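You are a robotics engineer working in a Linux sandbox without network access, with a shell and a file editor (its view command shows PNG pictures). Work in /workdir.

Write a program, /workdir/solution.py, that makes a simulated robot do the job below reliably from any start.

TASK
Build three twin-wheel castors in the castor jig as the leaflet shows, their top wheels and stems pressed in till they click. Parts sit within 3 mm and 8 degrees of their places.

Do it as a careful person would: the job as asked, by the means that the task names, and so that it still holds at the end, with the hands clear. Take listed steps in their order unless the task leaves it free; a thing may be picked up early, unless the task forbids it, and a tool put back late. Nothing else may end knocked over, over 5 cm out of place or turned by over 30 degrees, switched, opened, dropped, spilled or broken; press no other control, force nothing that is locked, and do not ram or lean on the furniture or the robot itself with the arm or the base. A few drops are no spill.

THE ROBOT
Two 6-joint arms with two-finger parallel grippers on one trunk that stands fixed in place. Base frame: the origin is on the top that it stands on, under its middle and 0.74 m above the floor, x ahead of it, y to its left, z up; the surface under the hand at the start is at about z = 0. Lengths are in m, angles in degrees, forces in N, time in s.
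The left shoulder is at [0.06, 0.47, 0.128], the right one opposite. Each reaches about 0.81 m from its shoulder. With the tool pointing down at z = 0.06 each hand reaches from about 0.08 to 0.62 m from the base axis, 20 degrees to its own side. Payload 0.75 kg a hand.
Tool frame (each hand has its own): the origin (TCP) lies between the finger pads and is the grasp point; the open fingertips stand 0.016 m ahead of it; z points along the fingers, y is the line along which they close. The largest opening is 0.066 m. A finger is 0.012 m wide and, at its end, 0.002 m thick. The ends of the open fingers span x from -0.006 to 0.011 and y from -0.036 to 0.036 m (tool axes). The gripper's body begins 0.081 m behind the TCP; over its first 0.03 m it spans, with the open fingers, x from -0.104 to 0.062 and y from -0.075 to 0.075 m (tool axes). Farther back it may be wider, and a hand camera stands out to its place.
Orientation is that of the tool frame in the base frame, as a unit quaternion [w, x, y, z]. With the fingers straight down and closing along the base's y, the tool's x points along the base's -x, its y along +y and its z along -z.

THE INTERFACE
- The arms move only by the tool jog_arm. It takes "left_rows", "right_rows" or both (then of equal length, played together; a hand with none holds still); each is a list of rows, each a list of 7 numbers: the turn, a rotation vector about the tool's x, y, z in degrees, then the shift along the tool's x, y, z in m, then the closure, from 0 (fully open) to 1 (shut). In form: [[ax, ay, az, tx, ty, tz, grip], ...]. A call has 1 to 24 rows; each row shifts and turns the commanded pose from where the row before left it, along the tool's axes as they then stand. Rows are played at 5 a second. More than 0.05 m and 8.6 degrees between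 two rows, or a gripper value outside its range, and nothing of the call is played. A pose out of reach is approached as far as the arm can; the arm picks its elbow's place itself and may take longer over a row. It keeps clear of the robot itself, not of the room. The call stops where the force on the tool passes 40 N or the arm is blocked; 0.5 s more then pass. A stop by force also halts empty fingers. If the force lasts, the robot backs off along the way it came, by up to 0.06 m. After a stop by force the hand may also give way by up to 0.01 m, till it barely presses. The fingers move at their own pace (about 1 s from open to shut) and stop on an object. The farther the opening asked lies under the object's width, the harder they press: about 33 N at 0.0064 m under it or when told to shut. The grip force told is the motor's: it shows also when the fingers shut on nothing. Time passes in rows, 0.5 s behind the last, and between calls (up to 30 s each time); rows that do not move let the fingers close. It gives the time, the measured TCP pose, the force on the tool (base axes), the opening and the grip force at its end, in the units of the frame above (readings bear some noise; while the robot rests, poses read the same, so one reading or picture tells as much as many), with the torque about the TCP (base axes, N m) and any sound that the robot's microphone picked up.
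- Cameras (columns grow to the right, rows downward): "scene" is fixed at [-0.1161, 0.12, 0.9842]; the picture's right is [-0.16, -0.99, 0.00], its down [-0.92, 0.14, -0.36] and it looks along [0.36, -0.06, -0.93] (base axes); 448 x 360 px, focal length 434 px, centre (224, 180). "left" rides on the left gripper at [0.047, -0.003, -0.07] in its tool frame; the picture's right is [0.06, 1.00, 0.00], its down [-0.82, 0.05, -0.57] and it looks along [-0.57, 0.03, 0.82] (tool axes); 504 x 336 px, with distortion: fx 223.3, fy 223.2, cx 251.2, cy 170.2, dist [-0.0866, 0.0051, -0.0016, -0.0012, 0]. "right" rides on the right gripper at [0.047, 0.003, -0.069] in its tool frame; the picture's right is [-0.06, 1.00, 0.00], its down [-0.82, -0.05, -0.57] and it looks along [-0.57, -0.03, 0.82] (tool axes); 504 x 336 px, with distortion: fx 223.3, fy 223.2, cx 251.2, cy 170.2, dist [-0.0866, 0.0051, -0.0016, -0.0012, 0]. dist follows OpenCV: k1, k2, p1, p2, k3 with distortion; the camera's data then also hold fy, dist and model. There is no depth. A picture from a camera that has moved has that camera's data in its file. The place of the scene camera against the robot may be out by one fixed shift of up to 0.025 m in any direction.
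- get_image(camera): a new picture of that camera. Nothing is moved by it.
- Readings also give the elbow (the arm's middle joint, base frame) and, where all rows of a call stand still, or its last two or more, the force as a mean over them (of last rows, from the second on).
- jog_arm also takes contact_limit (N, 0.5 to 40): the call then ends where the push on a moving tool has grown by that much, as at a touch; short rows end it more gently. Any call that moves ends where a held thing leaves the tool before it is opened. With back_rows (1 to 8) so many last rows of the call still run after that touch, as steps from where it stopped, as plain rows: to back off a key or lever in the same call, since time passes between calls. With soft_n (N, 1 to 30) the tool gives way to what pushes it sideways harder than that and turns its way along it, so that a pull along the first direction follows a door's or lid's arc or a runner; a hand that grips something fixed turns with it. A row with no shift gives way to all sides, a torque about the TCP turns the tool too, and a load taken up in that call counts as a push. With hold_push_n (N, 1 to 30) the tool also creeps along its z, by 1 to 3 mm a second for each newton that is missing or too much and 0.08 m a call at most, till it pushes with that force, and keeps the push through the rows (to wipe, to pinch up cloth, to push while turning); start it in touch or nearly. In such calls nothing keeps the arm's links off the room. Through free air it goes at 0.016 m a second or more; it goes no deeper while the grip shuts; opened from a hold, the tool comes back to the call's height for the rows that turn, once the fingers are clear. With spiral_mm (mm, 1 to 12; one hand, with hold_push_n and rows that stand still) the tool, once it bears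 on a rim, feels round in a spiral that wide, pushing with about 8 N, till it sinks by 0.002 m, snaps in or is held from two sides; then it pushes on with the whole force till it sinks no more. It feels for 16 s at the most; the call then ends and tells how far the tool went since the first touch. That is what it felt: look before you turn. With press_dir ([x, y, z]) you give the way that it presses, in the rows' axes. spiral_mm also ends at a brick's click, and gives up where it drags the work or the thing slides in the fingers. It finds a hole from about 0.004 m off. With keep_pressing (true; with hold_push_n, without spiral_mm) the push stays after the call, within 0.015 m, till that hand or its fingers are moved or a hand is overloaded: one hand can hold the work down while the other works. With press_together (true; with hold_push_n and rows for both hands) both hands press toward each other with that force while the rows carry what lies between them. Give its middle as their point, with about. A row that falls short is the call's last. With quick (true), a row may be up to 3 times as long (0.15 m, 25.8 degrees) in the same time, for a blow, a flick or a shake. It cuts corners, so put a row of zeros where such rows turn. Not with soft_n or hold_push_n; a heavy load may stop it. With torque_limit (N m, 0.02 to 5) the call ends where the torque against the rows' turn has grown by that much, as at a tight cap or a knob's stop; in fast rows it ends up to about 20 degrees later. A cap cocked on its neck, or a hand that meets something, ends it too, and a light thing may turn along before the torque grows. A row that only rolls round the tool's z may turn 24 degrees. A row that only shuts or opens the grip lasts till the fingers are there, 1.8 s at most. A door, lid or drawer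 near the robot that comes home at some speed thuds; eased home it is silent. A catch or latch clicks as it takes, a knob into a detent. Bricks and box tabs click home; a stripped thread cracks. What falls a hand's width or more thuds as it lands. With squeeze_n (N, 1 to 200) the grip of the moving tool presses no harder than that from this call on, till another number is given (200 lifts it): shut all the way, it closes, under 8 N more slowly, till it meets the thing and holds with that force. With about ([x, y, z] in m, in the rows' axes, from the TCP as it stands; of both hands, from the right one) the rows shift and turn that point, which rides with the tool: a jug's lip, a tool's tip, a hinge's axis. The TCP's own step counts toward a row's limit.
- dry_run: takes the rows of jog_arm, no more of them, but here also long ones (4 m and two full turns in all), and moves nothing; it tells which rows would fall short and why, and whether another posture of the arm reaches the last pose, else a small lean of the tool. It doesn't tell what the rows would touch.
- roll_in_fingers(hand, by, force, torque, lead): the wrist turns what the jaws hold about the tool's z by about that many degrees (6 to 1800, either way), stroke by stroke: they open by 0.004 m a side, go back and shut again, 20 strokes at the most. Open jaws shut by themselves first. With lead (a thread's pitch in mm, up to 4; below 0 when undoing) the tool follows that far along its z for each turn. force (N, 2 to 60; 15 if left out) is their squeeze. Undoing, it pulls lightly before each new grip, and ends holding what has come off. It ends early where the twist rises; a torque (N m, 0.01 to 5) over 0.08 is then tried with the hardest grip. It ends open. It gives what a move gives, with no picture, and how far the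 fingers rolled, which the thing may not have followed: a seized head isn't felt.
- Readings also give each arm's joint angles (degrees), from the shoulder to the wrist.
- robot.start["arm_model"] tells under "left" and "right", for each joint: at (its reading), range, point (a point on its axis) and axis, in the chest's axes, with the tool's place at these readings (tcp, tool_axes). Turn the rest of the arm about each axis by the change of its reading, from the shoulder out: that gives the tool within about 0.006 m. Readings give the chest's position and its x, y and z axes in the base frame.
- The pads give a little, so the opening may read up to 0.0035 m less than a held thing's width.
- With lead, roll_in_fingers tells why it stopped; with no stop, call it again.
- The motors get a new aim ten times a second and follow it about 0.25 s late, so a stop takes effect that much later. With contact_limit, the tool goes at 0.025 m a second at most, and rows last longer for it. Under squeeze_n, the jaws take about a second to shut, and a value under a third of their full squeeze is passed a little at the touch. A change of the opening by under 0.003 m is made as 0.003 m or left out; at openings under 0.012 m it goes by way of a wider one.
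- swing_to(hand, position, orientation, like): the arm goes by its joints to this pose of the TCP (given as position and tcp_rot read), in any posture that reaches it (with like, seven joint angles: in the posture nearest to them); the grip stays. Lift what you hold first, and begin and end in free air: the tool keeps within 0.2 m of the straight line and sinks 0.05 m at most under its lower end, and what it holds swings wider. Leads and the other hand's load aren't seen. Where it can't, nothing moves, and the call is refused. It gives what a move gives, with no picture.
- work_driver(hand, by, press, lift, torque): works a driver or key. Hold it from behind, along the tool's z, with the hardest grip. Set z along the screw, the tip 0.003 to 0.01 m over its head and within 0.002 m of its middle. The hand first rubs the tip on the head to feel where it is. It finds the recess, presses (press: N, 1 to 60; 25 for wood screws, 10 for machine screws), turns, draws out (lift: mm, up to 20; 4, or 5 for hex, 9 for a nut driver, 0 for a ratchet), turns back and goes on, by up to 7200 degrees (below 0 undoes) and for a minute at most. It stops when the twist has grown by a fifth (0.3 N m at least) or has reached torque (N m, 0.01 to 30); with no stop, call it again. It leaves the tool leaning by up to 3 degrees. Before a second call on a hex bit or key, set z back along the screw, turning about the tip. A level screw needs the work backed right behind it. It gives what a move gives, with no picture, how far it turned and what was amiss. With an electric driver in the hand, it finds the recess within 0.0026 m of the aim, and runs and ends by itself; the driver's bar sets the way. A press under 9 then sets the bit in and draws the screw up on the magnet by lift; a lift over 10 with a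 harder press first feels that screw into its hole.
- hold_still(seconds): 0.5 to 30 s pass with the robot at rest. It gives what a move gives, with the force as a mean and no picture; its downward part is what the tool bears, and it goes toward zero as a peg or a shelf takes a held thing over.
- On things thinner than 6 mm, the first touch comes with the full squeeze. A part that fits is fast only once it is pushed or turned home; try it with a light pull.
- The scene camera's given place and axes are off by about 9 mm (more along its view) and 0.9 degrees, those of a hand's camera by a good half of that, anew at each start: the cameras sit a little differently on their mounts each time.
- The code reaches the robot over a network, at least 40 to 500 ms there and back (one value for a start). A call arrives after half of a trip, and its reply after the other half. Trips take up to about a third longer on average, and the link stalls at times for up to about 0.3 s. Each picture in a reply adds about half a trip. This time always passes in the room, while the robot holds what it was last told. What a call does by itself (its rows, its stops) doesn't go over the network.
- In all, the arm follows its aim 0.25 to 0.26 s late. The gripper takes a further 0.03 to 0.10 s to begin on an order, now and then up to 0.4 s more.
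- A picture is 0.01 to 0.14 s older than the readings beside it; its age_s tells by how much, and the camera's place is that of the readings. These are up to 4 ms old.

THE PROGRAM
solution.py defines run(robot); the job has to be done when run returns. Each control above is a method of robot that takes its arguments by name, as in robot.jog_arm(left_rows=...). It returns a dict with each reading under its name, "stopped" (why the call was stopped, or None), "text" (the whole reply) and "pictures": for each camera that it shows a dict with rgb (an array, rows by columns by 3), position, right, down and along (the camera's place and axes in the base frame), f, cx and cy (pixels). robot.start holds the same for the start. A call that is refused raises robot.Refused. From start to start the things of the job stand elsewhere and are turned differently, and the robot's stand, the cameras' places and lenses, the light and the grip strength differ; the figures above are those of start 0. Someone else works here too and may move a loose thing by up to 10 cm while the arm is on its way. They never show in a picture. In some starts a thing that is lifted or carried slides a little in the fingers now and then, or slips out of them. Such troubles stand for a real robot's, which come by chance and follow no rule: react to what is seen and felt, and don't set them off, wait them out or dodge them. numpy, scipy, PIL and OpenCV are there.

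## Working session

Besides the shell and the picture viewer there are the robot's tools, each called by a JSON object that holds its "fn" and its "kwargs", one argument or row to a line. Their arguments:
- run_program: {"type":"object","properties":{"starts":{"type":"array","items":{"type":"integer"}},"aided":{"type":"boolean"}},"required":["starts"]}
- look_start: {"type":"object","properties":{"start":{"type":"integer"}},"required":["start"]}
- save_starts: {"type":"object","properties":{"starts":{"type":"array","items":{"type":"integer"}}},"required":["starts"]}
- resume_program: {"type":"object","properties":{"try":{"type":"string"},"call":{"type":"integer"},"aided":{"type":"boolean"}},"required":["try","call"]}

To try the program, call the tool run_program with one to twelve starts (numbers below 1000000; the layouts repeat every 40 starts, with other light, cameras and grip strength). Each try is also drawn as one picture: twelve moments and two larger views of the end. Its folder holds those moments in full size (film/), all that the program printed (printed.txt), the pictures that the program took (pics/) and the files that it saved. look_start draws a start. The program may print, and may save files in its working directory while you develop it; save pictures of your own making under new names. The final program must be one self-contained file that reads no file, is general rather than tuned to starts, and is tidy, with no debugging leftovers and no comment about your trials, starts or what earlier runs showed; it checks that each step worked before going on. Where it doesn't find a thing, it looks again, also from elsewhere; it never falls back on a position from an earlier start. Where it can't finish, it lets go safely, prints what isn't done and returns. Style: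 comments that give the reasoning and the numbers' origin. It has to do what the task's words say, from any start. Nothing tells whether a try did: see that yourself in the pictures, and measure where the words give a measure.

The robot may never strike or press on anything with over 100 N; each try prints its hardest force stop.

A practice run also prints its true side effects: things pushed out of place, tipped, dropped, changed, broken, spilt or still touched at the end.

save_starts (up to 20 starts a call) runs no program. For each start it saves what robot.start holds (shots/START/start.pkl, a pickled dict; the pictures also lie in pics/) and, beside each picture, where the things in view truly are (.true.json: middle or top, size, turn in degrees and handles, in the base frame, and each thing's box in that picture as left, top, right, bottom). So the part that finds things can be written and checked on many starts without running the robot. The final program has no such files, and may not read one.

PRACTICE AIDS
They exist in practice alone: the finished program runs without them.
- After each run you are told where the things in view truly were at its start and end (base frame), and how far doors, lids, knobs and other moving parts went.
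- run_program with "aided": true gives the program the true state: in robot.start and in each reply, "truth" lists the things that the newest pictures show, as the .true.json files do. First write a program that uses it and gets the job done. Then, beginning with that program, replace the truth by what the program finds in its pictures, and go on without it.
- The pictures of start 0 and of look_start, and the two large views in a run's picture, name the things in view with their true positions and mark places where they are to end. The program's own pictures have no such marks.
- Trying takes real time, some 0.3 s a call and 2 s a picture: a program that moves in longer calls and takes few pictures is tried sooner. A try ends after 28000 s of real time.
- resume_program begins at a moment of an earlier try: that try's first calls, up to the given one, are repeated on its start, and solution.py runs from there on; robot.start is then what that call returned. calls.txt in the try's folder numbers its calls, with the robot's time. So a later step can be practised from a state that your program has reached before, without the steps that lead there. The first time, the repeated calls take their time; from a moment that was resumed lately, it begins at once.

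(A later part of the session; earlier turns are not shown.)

```bash
cd /workdir && cat src/d_*.py src/e_*.py src/f_*.py
```

```text
# ---------------------------------------------------------------------------------------------
# Pictures
# ---------------------------------------------------------------------------------------------

def widened(mask, pixels):
    """A mask grown by so many pixels, or shrunk if they are negative."""
    disc = cv2.getStructuringElement(cv2.MORPH_ELLIPSE, (2 * abs(pixels) + 1,) * 2)
    return (cv2.dilate if pixels > 0 else cv2.erode)(mask.astype(np.uint8), disc) > 0


def centroid(mask):
    moments = cv2.moments(mask.astype(np.uint8))
    return np.array([moments["m10"], moments["m01"]]) / max(moments["m00"], 1)


class View:
    """A picture with its lens. Points are given in the camera's frame (right, down, along)."""

    def __init__(self, picture):
        self.size = np.array(picture["rgb"].shape[1::-1])
        self.focal = np.array([picture["f"], picture["fy"]])
        self.centre = np.array([picture["cx"], picture["cy"]])
        self.distortion = np.array(picture["dist"], float)
        self.rgb = self.balanced(np.asarray(picture["rgb"], np.float32))
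        red, green, blue = cv2.GaussianBlur(self.rgb, (0, 0), .6).transpose(2, 0, 1)
        self.materials = np.select([blue > 1.4 * red + 10, (blue < .38 * red) & (red > 45),
                                    (blue > .75 * red) & (green < 88), blue > .78 * red, red < 40],
                                   [BLUE, BRASS, DARK, PALE, DARK], WOOD).astype(np.uint8)

    @staticmethod
    def balanced(rgb):
        """Takes out the light's and the camera's cast by bringing the table's wood to one colour."""
        sample = rgb[::3, ::3].reshape(-1, 3)
        red, _, blue = sample.T
        wood = sample[(blue < .75 * red) & (blue > .3 * red) & (red > 60)]
        return rgb * np.float32([160, 126, 93] / np.median(wood, axis=0)) if len(wood) > 100 else rgb

    def pixels(self, points):
        k1, k2, p1, p2, k3 = self.distortion
        flat = points[..., :2] / np.maximum(points[..., 2:], 1e-4)
        x, y = flat[..., 0], flat[..., 1]
        r2 = np.minimum(x * x + y * y, 4)  # beyond the picture's corners the polynomial means nothing
        radial = 1 + r2 * (k1 + r2 * (k2 + r2 * k3))
        skew = np.stack([2 * p1 * x * y + p2 * (r2 + 2 * x * x), p1 * (r2 + 2 * y * y) + 2 * p2 * x * y], -1)
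        return (flat * radial[..., None] + skew * (r2 < 4)[..., None]) * self.focal + self.centre

    def rays(self, pixels):
        rays = np.concatenate([(pixels - self.centre) / self.focal, np.ones_like(pixels[..., :1])], -1)
        for _ in range(12):
            rays[..., :2] += (pixels - self.pixels(rays)) / self.focal
        return rays

    def contains(self, pixels, margin):
        return ((pixels > margin) & (pixels < self.size - 1 - margin)).all(-1)

    def silhouette(self, shape, placed, grow=0):
        """The pixels that a shape covers when it stands at `placed`, widened by `grow` pixels."""
        mask = np.zeros(self.materials.shape, np.uint8)
        for corners in shape.corners:
            corners = apply(placed, corners)
            corners = corners[corners[:, 2] > .003]
            if len(corners) > 2:  # straight edges bend in the picture, so each is drawn in pieces
                hull = corners[cv2.convexHull(np.float32(corners[:, :2] / corners[:, 2:]), returnPoints=False)[:, 0]]
                pieces = np.linspace(hull, np.roll(hull, -1, axis=0), 8, endpoint=False, axis=1).reshape(-1, 3)
                cv2.fillPoly(mask, [np.int32(self.pixels(pieces).clip(-4000, 4000) * 16)], 1, shift=4)
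        return widened(mask, grow)

    def colours(self, pixels):
        pixels = pixels.astype(np.float32)
        return cv2.remap(self.rgb, pixels[..., 0], pixels[..., 1], cv2.INTER_LINEAR, borderMode=cv2.BORDER_REPLICATE)

    def find_edges(self, pixels, normals, kinds, reach):
        """How far along each normal the nearest strong edge of its kind lies (px), and its strength."""
        steps = np.arange(-reach - 2.5, reach + 2.6, .5)
        across = pixels[:, None] + steps[:, None] * normals[:, None]
        along = normals[:, None, ::-1] * [1, -1]
        red, green, blue = sum(self.colours(across + side * along) for side in (-1, 0, 1)).transpose(2, 0, 1) / 3
        # For each kind a mix of colours that rises outwards. Light and shade hardly change it on one side of the edge.
        mixes = [red - .5 * blue, blue - .25 * red, .6 * abs(red - .9 * blue) + .4 * green, red - 1.65 * blue, -blue, green]
        slope = gaussian_filter1d(np.choose(kinds[:, None], mixes), 1.3, axis=1, order=1) * 2
        slope[kinds == EITHER] = abs(slope[kinds == EITHER])
        before, here, after, steps = slope[:, 4:-6], slope[:, 5:-5], slope[:, 6:-4], steps[5:-5]
        score = here * (here >= before) * (here > after) * np.exp(-.7 * (steps / reach) ** 2)
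        best = np.arange(len(pixels)), score.argmax(1)
        bend = np.minimum(before[best] - 2 * here[best] + after[best], -1e-6)
        offset = steps[best[1]] + np.clip(.25 * (before[best] - after[best]) / bend, -.5, .5)
        return offset, np.where(score[best] > 0, here[best], 0)


class Fit:
    """Lays a shape's edges on those in a picture, from a guessed pose with a known covariance.

    `blockers` are (shape, pose) of what may hide it. Edges under the height `doubtful_below` count only
    against wood, for on steel they run into their own mirror image. Afterwards `support` is the share
    of the outline that has an edge under it, `length` how much outline could be seen (px), and
    `information` and `pull` are the normal equations for the change of the guess.
    """

    def __init__(self, view, shape, guess, covariance, blockers, start=None, doubtful_below=-np.inf):
        self.view, self.shape, self.blockers, self.doubtful_below = view, shape, blockers, doubtful_below
        self.placed = guess if start is None else start
        self.change = change_between(guess, self.placed)
        self.support = self.length = self.surprise = self.detail = 0
        self.information, self.pull = np.zeros((6, 6)), np.zeros(6)
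        reach, fine_rounds = None, 0
        while fine_rounds < 3:
            pixels, normals, kinds, slopes, lengths = self.edges(fine=reach is not None and reach < 4)
            if len(pixels) < 6:
                self.support = self.length = 0
                return
            if reach is None:
                reach = np.clip(2.5 * np.sqrt(np.percentile(((slopes @ covariance) * slopes).sum(1), 90)), 2.5, 25)
            offsets, strengths = view.find_edges(pixels, normals, kinds, reach)
            sure = kinds != EITHER
            # Points nearer together than 4 px tell the same; an edge under 7 grey levels a pixel may be grain.
            weights = np.minimum(1, lengths / 4) * strengths ** 2 / (strengths ** 2 + 7 ** 2) * np.where(sure, 1, .3)
            self.weigh(slopes, offsets, weights / (1 + (offsets * 3.5 / reach) ** 2), sure)
            solved = np.linalg.solve(np.eye(6) + self.information @ covariance, self.pull)
            self.change = covariance @ solved
            self.placed, self.surprise = changed(guess, self.change), self.change @ solved
            self.length = lengths[sure].sum()
            met = abs(offsets) < 1 + .25 * MM * np.linalg.norm(slopes[:, :3], axis=1)
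            self.support = lengths[sure & met & (strengths > 3)].sum() / (self.length + 1e-9)
            self.detail = strengths[~sure & met].sum() / (np.count_nonzero(~sure) + 1)
            reach = max(2, .6 * reach)
            fine_rounds += reach == 2

    def merit(self):
        return self.support - self.surprise / 100

    def edges(self, fine):
        """The edge points in sight: pixel, outward normal, kind, motion along the normal with the pose, length."""
        rotation = self.placed[:3, :3]
        points, tangents, outward, kinds, lengths = self.shape.edges_seen_from(inverse(self.placed)[:3, 3])
        seen = apply(self.placed, points)
        keep = np.flatnonzero((kinds >= 0) & (fine | (kinds != EITHER)) & (seen[:, 2] > .01)
                              & self.view.contains(self.view.pixels(seen), 4))
        for shape, placed, margin in [(self.shape, self.placed, -.2 * MM)] + [(*b, 1.2 * MM) for b in self.blockers]:
            back = inverse(placed)
            keep = keep[~shape.hides(back[:3, 3], apply(back, seen[keep]), margin)]
        pixels = self.view.pixels(seen[keep])
        motion = np.stack([(self.view.pixels(seen[keep] + 1e-6 * axis) - pixels) / 1e-6 for axis in rotation.T], -1)
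        along, out = (np.einsum("nij,nj->ni", motion, vectors[keep]) for vectors in (tangents, outward))
        normals = unit(along[:, ::-1] * [1, -1])
        normals *= np.sign((normals * out).sum(1))[:, None]
        slopes = np.einsum("ni,nij->nj", normals, motion)
        columns, rows = np.rint(pixels + 4 * normals).astype(int).T
        clear = (points[keep, 2] > self.doubtful_below) | (self.view.materials[rows, columns] == WOOD)
        return [column[clear] for column in (pixels, normals, kinds[keep], np.c_[slopes, np.cross(points[keep], slopes)],
                                             np.linalg.norm(along, axis=1) * lengths[keep])]

    def weigh(self, slopes, offsets, weights, sure):
        """Neighbouring points err alike, so all count as 30 at the most. Blur and an error of size move
        the whole outline in or out; that is a seventh unknown, which is eliminated here."""
        scale = np.linalg.norm(slopes[:, :3], axis=1)  # px per m
        weights = weights / (1 + weights.sum() / 30) / (.3 ** 2 + (.1 * MM * scale) ** 2)
        rows = np.c_[slopes, offsets + slopes @ self.change, sure]
        normal = rows.T @ (rows * weights[:, None])
        normal[7, 7] += 1 / (.25 ** 2 + (.08 * MM * scale.mean()) ** 2)
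        normal -= np.outer(normal[7], normal[7]) / normal[7, 7]
        self.information, self.pull = normal[:6, :6], normal[:6, 6]


# ---------------------------------------------------------------------------------------------
# One Kalman filter holds all that is unknown: the errors of both arms and the poses of the things.
# ---------------------------------------------------------------------------------------------

def spread(shift_mm, turn_degrees):
    """The six standard deviations of a pose."""
    return np.r_[np.broadcast_to(shift_mm, 3) * MM, np.broadcast_to(turn_degrees, 3) * DEG]


def covariance_of(deviations, axes=np.eye(3)):
    """The covariance of a pose whose deviations are given along other axes (the columns of `axes`)."""
    factor = np.kron(np.eye(2), axes) * deviations
    return factor @ factor.T


class Unknown:
    """A vector or a pose, with its rows in the filter's covariance."""

    def __init__(self, value, rows):
        self.value, self.rows = value, rows
        self.block = np.ix_(rows, rows)

    def moved(self, change):
        return changed(self.value, change) if self.value.ndim == 2 else self.value + change


class Filter:
    def __init__(self):
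        self.unknowns = []
        self.covariance = np.zeros((0, 0))

    def add(self, value, covariance):
        unknown = Unknown(np.array(value, float), len(self.covariance) + np.arange(len(covariance)))
        self.unknowns.append(unknown)
        self.covariance = np.pad(self.covariance, (0, len(covariance)))
        self.loosen(unknown, covariance)
        return unknown

    def loosen(self, unknown, covariance):
        self.covariance[unknown.block] += covariance

    def fade(self, unknown, kept, covariance):
        """Forgets all but a share of an unknown whose mean is zero and whose covariance is given."""
        unknown.value = unknown.value * kept
        self.covariance[unknown.rows] *= kept
        self.covariance[:, unknown.rows] *= kept
        self.loosen(unknown, covariance * (1 - kept ** 2))

    def linearised(self, function, unknowns):
        """A pose that depends on some unknowns, and its Jacobian."""
        value, jacobian = function(), np.zeros((6, len(self.covariance)))
        for unknown in unknowns:
            kept = unknown.value
            for row, step in zip(unknown.rows, np.eye(len(unknown.rows)) * 1e-6):
                unknown.value = unknown.moved(step)
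                jacobian[:, row] = change_between(value, function()) / 1e-6
                unknown.value = kept
        return value, jacobian

    def redefine(self, unknown, function, unknowns):
        unknown.value, jacobian = self.linearised(function, unknowns)
        self.covariance[unknown.rows] = jacobian @ self.covariance
        self.covariance[:, unknown.rows] = self.covariance @ jacobian.T

    def adjust(self, measurements):
        """Works in poses that lie too far from the belief for one linear step: all at once, by Gauss and Newton.

        Each is (function, measured value, covariance). One that contradicts the others counts for less.
        """
        starts, change = [unknown.value for unknown in self.unknowns], np.zeros(len(self.covariance))
        for tolerated in (np.inf, np.inf, 300, 100, 30, 30):
            information, pull = 0, 0
            for function, measured, covariance in measurements:
                value, jacobian = self.linearised(function, self.unknowns)
                miss, weight = change_between(value, measured), np.linalg.inv(covariance)
                weight /= 1 + miss @ weight @ miss / tolerated
                information += jacobian.T @ weight @ jacobian
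                pull += jacobian.T @ weight @ (miss + jacobian @ change)
            left = self.covariance @ np.linalg.inv(np.eye(len(change)) + information @ self.covariance)
            change = left @ pull
            for unknown, start in zip(self.unknowns, starts):
                unknown.value = start
                unknown.value = unknown.moved(change[unknown.rows])
        self.covariance = (left + left.T) / 2

    def update(self, jacobian, information, pull):
        cross = self.covariance @ jacobian.T
        gain = cross @ np.linalg.inv(np.eye(6) + information @ jacobian @ cross)
        change = gain @ pull
        for unknown in self.unknowns:
            unknown.value = unknown.moved(change[unknown.rows])
        left = self.covariance - gain @ information @ cross.T
        # A twentieth of each correction stays in doubt, for what the linearisation has missed.
        self.covariance = (left + left.T) / 2 + np.diag((change / 20) ** 2)


# ---------------------------------------------------------------------------------------------
# An arm: waist, shoulder, elbow, forearm roll, wrist pitch and wrist roll, all zero when it is
# stretched along x. The sizes and ranges are those of robot.start["arm_model"].
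# ---------------------------------------------------------------------------------------------

LINKS = np.array([.3059, .3, .1997])
JOINT_RANGE = np.array([[-150, -170, 33, -70, 22, -160], [150, -13, 158, 70, 120, 160]]) * DEG  # with a margin
DOWN = np.diag([-1., 1, -1])
TIPS = np.array([3.2, 0, 16]) * MM  # midway between the fingertips, in the tool's axes
PADS = TIPS - 6 * MM * Z            # where they bear on a part
FULL_OPENING = .066


def chain(joints, links=LINKS):
    """The elbow's and the wrist's place and the tool's pose, from the shoulder."""
    upper = turn(Z * joints[0]) @ turn(Y * joints[1])
    fore = upper @ turn(Y * joints[2])
    tool = fore @ turn(X * joints[3]) @ turn(Y * (joints[4] + np.pi / 2)) @ turn(Z * joints[5])
    elbow = links[0] * upper[:, 0]
    wrist = elbow + links[1] * fore[:, 0]
    return elbow, wrist, pose(wrist + links[2] * tool[:, 2], tool)


def solve_chain(tool, links=LINKS):
    """The joints, elbow up, for a pose given from the shoulder; NaN where it is out of reach."""
    wrist = tool[:3, 3] - links[2] * tool[:3, 2]
    span = np.linalg.norm(wrist)
    bend = (span ** 2 - links[0] ** 2 - links[1] ** 2) / (2 * links[0] * links[1])
    if abs(bend) > 1:
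        return np.full(6, np.nan)
    waist, elbow = heading(wrist), np.arccos(bend)
    shoulder = -np.arcsin(wrist[2] / span) - np.arctan2(links[1] * np.sin(elbow), links[0] + links[1] * bend)
    hand = (turn(Z * waist) @ turn(Y * (shoulder + elbow))).T @ tool[:3, :3]
    return np.array([waist, shoulder, elbow, np.arctan2(hand[1, 2], -hand[2, 2]),
                     np.arccos(np.clip(hand[0, 2], -1, 1)), np.arctan2(hand[0, 1], -hand[0, 0])])


def weight_levers(joints):
    """How hard the arm's own weight turns each joint, about 1 where the limb behind it is level."""
    fore = joints[1] + joints[2]
    hand_out = np.cos(fore) * np.cos(joints[4]) - np.sin(fore) * np.cos(joints[3]) * np.sin(joints[4])
    hand_aside = np.sin(joints[3]) * np.sin(joints[4])
    return np.array([0, np.cos(joints[1]) + .5 * np.cos(fore) + .15 * hand_out, np.cos(fore) + .3 * hand_out,
                     -hand_aside * np.cos(fore), hand_out, 0])


class ArmModel:
    """Where an arm's fingers and camera truly are, given what its motors read."""

    WOBBLE = covariance_of(spread(.4, .12))  # what the errors below leave unexplained; it changes with the posture

    def __init__(self, side, belief):
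        self.side, self.belief = side, belief
        self.sign = 1 if side == "left" else -1
        self.shoulder = np.array([.06, .47 * self.sign, .128])
        self.joints, self.opening, self.finger_looks = np.zeros(6), FULL_OPENING, 0
        self.offsets = belief.add(np.zeros(6), np.diag(np.array([1, 1, 1, 3, 3, 4]) * DEG) ** 2)
        self.sag = belief.add(np.zeros(6), np.eye(6) * (.5 * DEG) ** 2)
        self.links = belief.add(LINKS, np.eye(3) * (.7 * MM) ** 2)
        self.base = belief.add(pose(self.shoulder), covariance_of(spread([5, 3, 3], .2)))
        self.hand = belief.add(pose(), covariance_of(spread(.6, .4)))
        self.wobble = belief.add(np.zeros(6), self.WOBBLE)
        axes = turn(-Z * 3.44 * DEG * self.sign) @ turn(-Y * 35.1 * DEG) @ turn(Z * 90 * DEG)  # as the task gives them
        self.mount = belief.add(pose([.047, -.003 * self.sign, -.07], axes), covariance_of(spread([4, 4, 8], .7)))
        self.unknowns = [self.offsets, self.sag, self.links, self.base, self.hand, self.wobble, self.mount]

    def read(self, reply):
        w, *vector = reply[self.side + "_tcp_rot"]
        self.reading = pose(reply[self.side + "_position"], Rotation.from_quat([*vector, w]).as_matrix())
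        self.opening = reply[self.side + "_grip_width"]
        self.stand_at(solve_chain(shifted(self.reading, -self.shoulder)))

    def stand_at(self, joints):
        if np.isfinite(joints).all():
            self.belief.fade(self.wobble, np.exp(-np.linalg.norm(joints - self.joints)), self.WOBBLE)
            self.joints = joints

    def tool(self, joints=None):
        joints = self.joints if joints is None else joints
        true_joints = joints + self.offsets.value + self.sag.value * weight_levers(joints)
        return changed(self.base.value @ chain(true_joints, self.links.value)[2] @ self.hand.value, self.wobble.value)

    def camera(self, joints=None):
        return self.tool(joints) @ self.mount.value

    def joints_for(self, tool):
        """What the motors read when the tool truly has this pose; NaN where it is out of reach."""
        flange = inverse(self.base.value) @ tool @ inverse(changed(self.hand.value, self.wobble.value))
        joints = unbent = solve_chain(flange, self.links.value) - self.offsets.value
        for _ in range(2):
            joints = unbent - self.sag.value * weight_levers(joints)
        return joints

    def reaches(self, tool, leeway=0):
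        joints = self.joints_for(tool)
        return bool((joints > JOINT_RANGE[0] - leeway).all() and (joints < JOINT_RANGE[1] + leeway).all())

    def finger(self, side):
        """A finger's pose in the camera's frame."""
        return inverse(self.mount.value) @ pose(Y * side * self.opening / 2)
```

```bash
cd /workdir && cat src/g_*.py
```

```text
# ---------------------------------------------------------------------------------------------
# What stands where
# ---------------------------------------------------------------------------------------------

CELL = 3 * MM
TABLE_GRID = np.stack(np.meshgrid(np.arange(-.15, .8, CELL), np.arange(-.75, .75, CELL), [5 * MM], indexing="ij"), -1)[:, :, 0]


class Thing:
    """`local` is its pose on its `carrier`: the table (None), an ArmModel or another Thing."""

    def __init__(self, kind, local):
        self.kind, self.local, self.carrier, self.grasp = kind, local, None, None
        self.evidence = 0  # that a wheel has a pin, or that a stem points the way it is taken to
        self.doubtful = True  # it wants a close look before it is taken
        self.askew = False  # it wants setting down and taking anew before it is fitted

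    def pose(self):
        if self.carrier is None:
            return self.local.value
        return (self.carrier.pose() if isinstance(self.carrier, Thing) else self.carrier.tool()) @ self.local.value

    def middle(self):
        return apply(self.pose(), self.kind.middle)

    @property
    def unknowns(self):
        return [self.local] + (self.carrier.unknowns if self.carrier else [])

    @property
    def loose(self):
        return self.carrier is None and bool(self.kind.rests)

    def slack(self):
        """How it may have moved unnoticed: between two flat fingers, on the table, or by its play in the jig."""
        if isinstance(self.carrier, ArmModel):  # it slides under its weight, and swings about the pads
            back = inverse(self.local.value)
            down, axis = back[:3, :3] @ (self.carrier.tool()[2, :3] * [1, 0, 1]), back[:3, 1]
            moves = np.array([np.r_[down, 0 * down] * 4 * MM, np.r_[np.cross(apply(back, PADS), axis), axis] * 3 * DEG])
            return moves.T @ moves + covariance_of(spread(.25, .5))
        return on_table(self.pose(), 3, 8) if self.loose else on_table(self.pose(), 1, 2)


def on_table(frame, shift_mm, turn_degrees):
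    """The covariance of a pose that may only slide and turn on the table."""
    return covariance_of(spread([shift_mm, shift_mm, .15], [.15, .15, turn_degrees]), frame[:3, :3].T)


def best_match(paleness, pale_boxes, wood_boxes):
    """Where a pattern of pale and wooden boxes (x0, x1, y0, y1 in mm) fits the table's map best.

    The score is 2 for a perfect match and 0 on an even ground. Jig and leaflet face the robot, more or less.
    """
    half = 80
    cells = np.stack(np.meshgrid(*[np.arange(-half, half + 1) * CELL / MM] * 2, [0], indexing="ij"), -1)[:, :, 0]
    matches = []
    for angle in np.arange(-30, 31, 3) * DEG:
        x, y, _ = np.moveaxis(cells @ turn(Z * angle), -1, 0)
        pattern = 0
        for sign, boxes in ((1, pale_boxes), (-1, wood_boxes)):
            for x0, x1, y0, y1 in boxes:
                inside = (x > x0) & (x < x1) & (y > y0) & (y < y1)
                pattern = pattern + sign * inside / inside.sum() / len(boxes)
        scores = cv2.filter2D(paleness, -1, np.float32(pattern), borderType=cv2.BORDER_CONSTANT)
        cell = np.unravel_index(scores.argmax(), scores.shape)
        matches.append((scores[cell], pose(TABLE_GRID[cell] * [1, 1, 0], turn(Z * angle))))
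    return max(matches, key=lambda match: match[0])


class World:
    def __init__(self):
        self.belief = Filter()
        self.things = []
        self.jig = self.leaflet = self.examined = None
        self.furniture = robot_furniture()
        self.lost_at = []  # where parts have gone missing
        self.paleness = np.zeros(TABLE_GRID.shape[:2], np.float32)  # 1 pale, -1 wood, 0 other or not seen yet

    def add(self, kind, frame, covariance):
        self.things.append(Thing(kind, self.belief.add(frame, covariance)))
        return self.things[-1]

    def calibrate(self, sightings):
        """Finds the jig's place and the arms' errors from (Look, Fit of the jig), then takes those pictures in."""
        look, fit = sightings[-1]
        rough = look.camera() @ fit.placed
        self.jig = self.add(JIG, pose(rough[:3, 3] * [1, 1, 0], turn(Z * heading(rough[:3, 0]))),
                            covariance_of(spread([50, 50, 0], [0, 0, 15])))
        self.belief.adjust([(lambda look=look: look.placed(self.jig), fit.placed,
                             np.linalg.inv(fit.information + np.eye(6)) + covariance_of(spread(1, .3))) for look, fit in sightings])
        for look, _ in sightings:
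            look.chart()
        for look, _ in sightings:
            present = look.arm.joints
            look.arm.stand_at(look.joints)
            look.take_in()
            look.arm.stand_at(present)

    def find_leaflet(self):
        """The wall behind the table is pale too, so wood has to show before the leaflet and at both its ends."""
        score, frame = best_match(self.paleness, [(5, 40, -200, 200)], [(-35, -8, -200, 200), (0, 15, -260, -222), (0, 15, 222, 260)])
        if score > 1.75:
            self.leaflet = self.add(LEAFLET, frame, covariance_of(spread([6, 12, 1], [.2, 1, 2])))

    def amid_table(self, place):
        return self.paleness[np.linalg.norm((TABLE_GRID - place)[..., :2], axis=2) < .07].sum() * CELL ** 2 < -.6 * np.pi * .07 ** 2

    def add_cradle(self, stem):
        cradle = self.add(CRADLE, inverse(IN_RACK), np.zeros((6, 6)))
        cradle.carrier = stem
        self.hand_to(cradle, None, 0)

    def loose(self, kind):
        return [thing for thing in self.things if thing.kind is kind and thing.loose]

    def lose(self, thing):
        if thing in self.things:
            self.things.remove(thing)
            self.lost_at.append(thing.middle())

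    def hand_to(self, thing, carrier, covariance):
        """From now on the thing rides with another carrier; the change may have moved it by `covariance`."""
        anchor = Thing(None, Unknown(pose(), []))
        anchor.carrier = carrier
        self.belief.redefine(thing.local, lambda: inverse(anchor.pose()) @ thing.pose(), thing.unknowns + anchor.unknowns)
        self.belief.loosen(thing.local, covariance)
        thing.carrier = carrier

    def square_in_fingers(self, thing, meant):
        """Shutting fingers bring a part to their middle and lay its sides flat on their own."""
        def offset():
            local = thing.local.value
            return pose(local[:3, 3] - meant[:3, 3], local[:3, :3] @ meant[:3, :3].T)

        self.belief.loosen(thing.local, covariance_of(spread([0, 2, 0], [3, 0, 3]), thing.local.value[:3, :3].T))
        value, jacobian = self.belief.linearised(offset, [thing.local])
        information = np.diag(1 / spread([np.inf, .3, np.inf], [.7, np.inf, 1.5]) ** 2)
        self.belief.update(jacobian, information, information @ change_between(value, pose()))

    def seat(self, thing, carrier, local, covariance):
        self.belief.redefine(thing.local, lambda: local, [])
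        self.belief.loosen(thing.local, covariance)
        thing.carrier = carrier


class Look:
    """One picture from a hand's camera, worked into the world. `measured` lists the things it has shown."""

    def __init__(self, world, arm, picture):
        self.world, self.belief, self.arm, self.view = world, world.belief, arm, View(picture)
        if arm.opening > FULL_OPENING - .3 * MM and arm.finger_looks < 4:
            self.measure_fingers()
        self.fingers = [(shape, arm.finger(side)) for side, shape in FINGERS.items()]
        self.behind_fingers = np.any([self.view.silhouette(*finger, 2) for finger in self.fingers], axis=0)
        self.joints, self.measured = arm.joints, []

    def take_in(self):
        if self.world.leaflet is None:
            self.chart()
            self.world.find_leaflet()
        for thing in list(self.world.things):
            if thing.kind is not CRADLE and thing is not self.world.examined:
                self.follow(thing)
        self.chart()
        self.discover()

    def chart(self):
        paleness = self.table_map()
        self.world.paleness = np.where(paleness != 0, paleness, self.world.paleness)

    def camera(self):
        return self.arm.camera(self.joints)

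    def placed(self, thing):
        return inverse(self.camera()) @ thing.pose()

    def blockers(self, kind, placed, itself=None):
        """The fingers, and the things that lie in about the same direction as one that stands at `placed`."""
        def cone(other_kind, other_placed):
            middle = apply(other_placed, other_kind.middle)
            ratio = other_kind.radius / np.linalg.norm(middle)
            return unit(middle), np.arcsin(ratio) if ratio < 1 else np.pi

        found, back, (axis, width) = list(self.fingers), inverse(self.camera()), cone(kind, placed)
        for other in self.world.things:
            other_placed = back @ other.pose()
            other_axis, other_width = cone(other.kind, other_placed)
            if other is not itself and np.arccos(np.clip(axis @ other_axis, -1, 1)) < width + other_width + .05:
                found.append((other.kind.shape, other_placed))
        return found

    def fit(self, thing, slack=0, start=None):
        guess, jacobian = self.belief.linearised(lambda: self.placed(thing), set(thing.unknowns + self.arm.unknowns))
        covariance = jacobian @ self.belief.covariance @ jacobian.T + slack
        doubtful = 13 * MM if thing.carrier and thing.kind is not STEM else -np.inf  # the upper rims lie just above this
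        at_hand = thing.carrier or np.linalg.norm(thing.middle() - apply(self.arm.tool(), PADS)) < 15 * MM
        shape = thing.kind.when_held if at_hand else thing.kind.shape
        return Fit(self.view, shape, guess, covariance, self.blockers(thing.kind, guess, thing), start, doubtful), jacobian

    def accept(self, thing, fit, jacobian):
        trust = .02 if thing.kind is LEAFLET else 1  # its shape is only roughly known
        self.belief.update(jacobian, trust * fit.information, trust * fit.pull)
        self.measured.append(thing)
        if thing.loose and thing.kind.colour == BLUE:
            thing.evidence += self.pin_evidence(fit.placed)
            thing.kind = AXLE_WHEEL if thing.evidence > 0 else SNAP_WHEEL
        if fit.shape is STEM.shape:
            self.check_direction(thing, fit)

    def check_direction(self, stem, fit):
        """A stem's outline is much the same either way round, but its collar is off the middle."""
        about = pose(rotation=turn(X * np.pi))
        other = Fit(self.view, STEM.shape, fit.placed @ about, on_table(stem.pose(), 1, 2), fit.blockers)
        stem.evidence += (fit.detail - other.detail) / fit.placed[2, 3] ** 2
        if stem.evidence < 0:
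            self.belief.redefine(stem.local, lambda: stem.local.value @ about, [stem.local])
            stem.evidence *= -1

    def follow(self, thing):
        """Measures a known thing. If it isn't quite where it was, it may have slid; if bare wood shows, it's gone."""
        if thing.kind.rests and not self.view.contains(self.view.pixels(apply(self.placed(thing), thing.kind.middle)), 0):
            return
        fit, jacobian = self.fit(thing)
        if fit.length < 15:
            return
        if thing.kind.rests and (fit.support < .8 or fit.surprise > 12):
            slack = thing.slack()
            variances, axes = np.linalg.eigh(slack[:3, :3])
            shifts = [0 * X] + [axis * factor * variance ** .5 for variance, axis in zip(variances, axes.T)
                                for factor in (-2, -1, 1, 2) if variance > (2 * MM) ** 2]
            second = max((self.fit(thing, slack, self.placed(thing) @ pose(shift))[0] for shift in shifts), key=Fit.merit)
            if second.support > .7 and second.merit() > fit.merit() + .08:
                self.belief.loosen(thing.local, slack)
                fit = second
        if fit.support > .55 and fit.surprise < 40:
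            self.accept(thing, fit, jacobian)
        elif thing.loose and self.share(WOOD, thing.kind, self.placed(thing)) > .75:
            self.world.lose(thing)

    def share(self, material, kind, placed):
        """How much of a thing's silhouette shows a material."""
        covered = self.view.materials[self.view.silhouette(kind.shape, placed)]
        return (covered == material).sum() / (len(covered) + 5)

    def pin_evidence(self, placed):
        """Above zero where a steel pin's top shows over a wheel's middle, below where the background does."""
        spokes = Shape.spokes(12)
        pixels = self.view.pixels(apply(placed, np.stack([spokes * 1.7 * MM, spokes * 8 * MM]) + Z * (PIN_TOP - MM)))
        if not self.view.contains(pixels, 0).all():
            return 0
        columns, rows = np.rint(pixels).astype(int).transpose(2, 0, 1)
        top, around = np.isin(self.view.materials[rows, columns], (PALE, DARK)).mean(1)
        return (top - .3) / placed[2, 3] ** 2 if around < .5 and not self.behind_fingers[rows, columns].any() else 0

    def table_map(self):
        """Jig and leaflet count as table once they are known."""
        seen = apply(inverse(self.camera()), TABLE_GRID)
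        pixels = np.float32(self.view.pixels(seen))
        paleness = np.float32(self.view.materials == PALE) - (self.view.materials == WOOD)
        for thing in filter(None, (self.world.jig, self.world.leaflet)):
            paleness[self.view.silhouette(thing.kind.shape, self.placed(thing), 2)] = -1
        paleness = cv2.remap(paleness * ~self.behind_fingers, pixels[..., 0], pixels[..., 1], cv2.INTER_NEAREST)
        return paleness * ((seen[..., 2] > .02) & (np.linalg.norm(seen, axis=2) < 2.2 * self.camera()[2, 3]))

    def measure_fingers(self):
        """The fingers' edges tell how the camera sits on its mount."""
        self.arm.finger_looks += 1
        for side, shape in FINGERS.items():
            guess, jacobian = self.belief.linearised(lambda: self.arm.finger(side), [self.arm.mount])
            fit = Fit(self.view, shape, guess, jacobian @ self.belief.covariance @ jacobian.T, [])
            if fit.support > .6:
                self.belief.update(jacobian, fit.information, fit.pull)

    def find_jig(self):
        """The jig's Fit or None, found without trusting the arm's readings, which may be off by several degrees."""
        score, frame = best_match(self.table_map(), [(-47, 37, -135, 135)],
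                                  [(-75, -55, -140, 140), (45, 65, -140, 140), (-50, 40, -170, -148), (-50, 40, 148, 170)])
        rough = Fit(self.view, JIG.shape, inverse(self.camera()) @ frame, covariance_of(spread(15, 5)), self.fingers)
        fit = Fit(self.view, JIG.shape, rough.placed, covariance_of(spread(3, 2)), self.fingers)
        return fit if score > 1.1 and fit.support > .85 and fit.length > 200 else None

    def patches(self, kind, itself=None):
        """The patches that may be parts of a kind, by their colour, size and place, and that no other thing accounts for."""
        hidden, eye = self.behind_fingers.copy(), self.camera()[:3, 3]
        for thing in self.world.things:
            if thing is not itself and thing.kind is not CRADLE and (thing.kind is not JIG or kind is STEM):  # both are steel
                hidden |= self.view.silhouette(thing.kind.shape, self.placed(thing), 2)
        _, labels, stats, _ = cv2.connectedComponentsWithStats(np.uint8((self.view.materials == kind.colour) & ~hidden))
        patches = [Patch(self, kind, labels == label, hidden, itself)
                   for label in 1 + np.flatnonzero(stats[1:, cv2.CC_STAT_AREA] > 25)]
        return [patch for patch in patches if .45 < patch.size / kind.radius < 2.5 and np.linalg.norm(patch.place - eye) < 1.9 * eye[2]
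                and self.world.amid_table(patch.place) and self.world.furniture.distances(patch.place[None]) > -3 * MM]

    def discover(self):
        """Tries the parts' shapes, as they are laid out, on each patch that has the table all round it."""
        for kind in (SNAP_WHEEL, BUSH, YOKE, STEM):
            for patch in self.patches(kind):
                if patch.borders_on(WOOD) > .45 and patch.borders_on(kind.colour) < .3:
                    self.try_patch(kind, patch)

    def try_patch(self, kind, patch):
        height, guesses, trials = apply(kind.rests[0], kind.middle)[2], [], []
        place = patch.under(patch.mask, height)
        for angle in np.arange(0, 360, 15) * DEG if kind in (YOKE, STEM) else [0]:
            frame = kind.placed(place, turn(Z * angle) @ kind.rests[0][:3, :3])
            guesses.append(shifted(frame, place - patch.under(patch.silhouette(frame), height)))
        for frame in sorted(guesses, key=patch.overlap)[-3:]:
            fit = patch.fit(frame, on_table(frame, 3, 8) + covariance_of(spread(.5, .3)))
            overlap = patch.overlap(self.camera() @ fit.placed)
            if fit.support > .7 and fit.length > 20 and overlap > .5:
                trials.append((fit.support + overlap, frame, fit.placed))
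        if trials:
            _, frame, placed = max(trials, key=lambda trial: trial[0])
            thing = self.world.add(kind, frame, on_table(frame, 6, 15))
            self.accept(thing, *self.fit(thing, start=placed))


class Patch:
    """Pixels of a kind's colour in one Look. `hidden` marks where the rest of the part could not show."""

    def __init__(self, look, kind, mask, hidden, itself):
        self.look, self.view, self.camera = look, look.view, look.camera()
        self.kind, self.hidden, self.itself = kind, hidden, itself
        hull = cv2.convexHull(cv2.findNonZero(np.uint8(mask)))
        self.mask = mask if kind is YOKE else (cv2.fillConvexPoly(np.uint8(mask), hull, 1) > 0) & ~hidden
        self.place = self.under(self.mask, 10 * MM)
        self.size = self.mask.sum() ** .5 * apply(inverse(self.camera), self.place)[2] / self.view.focal[0]

    def ray(self, mask):
        return unit(self.camera[:3, :3] @ self.view.rays(centroid(mask)))

    def under(self, mask, height):
        ray = self.ray(mask)
        return self.camera[:3, 3] + ray * (height - self.camera[2, 3]) / min(ray[2], -.05)

    def borders_on(self, material):
        border = self.view.materials[widened(self.mask, 4) & ~widened(self.mask, 1)]
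        return (border == material).sum() / (len(border) + 1)

    def silhouette(self, frame):
        return self.view.silhouette(self.kind.shape, inverse(self.camera) @ frame)

    def overlap(self, frame):
        shown = self.silhouette(frame)
        return (shown & self.mask).sum() / ((shown | self.mask).sum() - .8 * (shown & self.hidden).sum())

    def fit(self, frame, covariance):
        guess = inverse(self.camera) @ frame
        return Fit(self.view, self.kind.shape, guess, covariance, self.look.blockers(self.kind, guess, self.itself))


def free_pose(thing, looks):
    """A part's pose from several sides, whichever way up it lies and on whatever; None if no pose explains them."""
    kind, patches = thing.kind, []
    for look in looks:
        near = [patch for patch in look.patches(kind, thing)
                if np.linalg.norm(np.cross(patch.ray(patch.mask), thing.middle() - patch.camera[:3, 3])) < .035]
        patches += sorted(near, key=lambda patch: patch.size)[-1:]
    if not patches:
        return None
    # The point nearest to all lines of sight, held a little by the believed place in case they are parallel.
    pulls = [(np.eye(3) - np.outer(*[patch.ray(patch.mask)] * 2), patch.camera[:3, 3]) for patch in patches]
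    pulls.append((np.eye(3) / 30, thing.middle()))
    middle = np.linalg.solve(sum(weight for weight, _ in pulls), sum(weight @ point for weight, point in pulls))

    def overlap(frame):
        return np.mean([patch.overlap(frame) for patch in patches])

    def refined(frame, covariance):
        fits = [patch.fit(frame, covariance) for patch in patches]
        information, pull = np.linalg.inv(covariance), 0
        for fit in fits:  # each camera's own place is uncertain by about 0.6 mm
            damping = np.linalg.inv(np.eye(6) + fit.information @ covariance_of(spread(.6, 0)))
            information, pull = information + damping @ fit.information, pull + damping @ fit.pull
        frame = changed(frame, np.linalg.solve(information, pull))
        return np.mean([fit.merit() + fit.detail / 100 for fit in fits]) + overlap(frame) / 2, frame

    frames = sorted((kind.placed(place, rotation) for place in (middle, thing.middle()) for rotation in kind.attitudes()), key=overlap)
    for count, deviations in ((80, spread(4, 12)), (20, spread(1.5, 5)), (6, spread(.8, 2))):
        merits, frames = zip(*sorted((refined(frame, covariance_of(deviations)) for frame in [*frames[-count:], thing.pose()]),
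                                     key=lambda trial: trial[0]))
    return frames[-1] if merits[-1] > .85 else None
```

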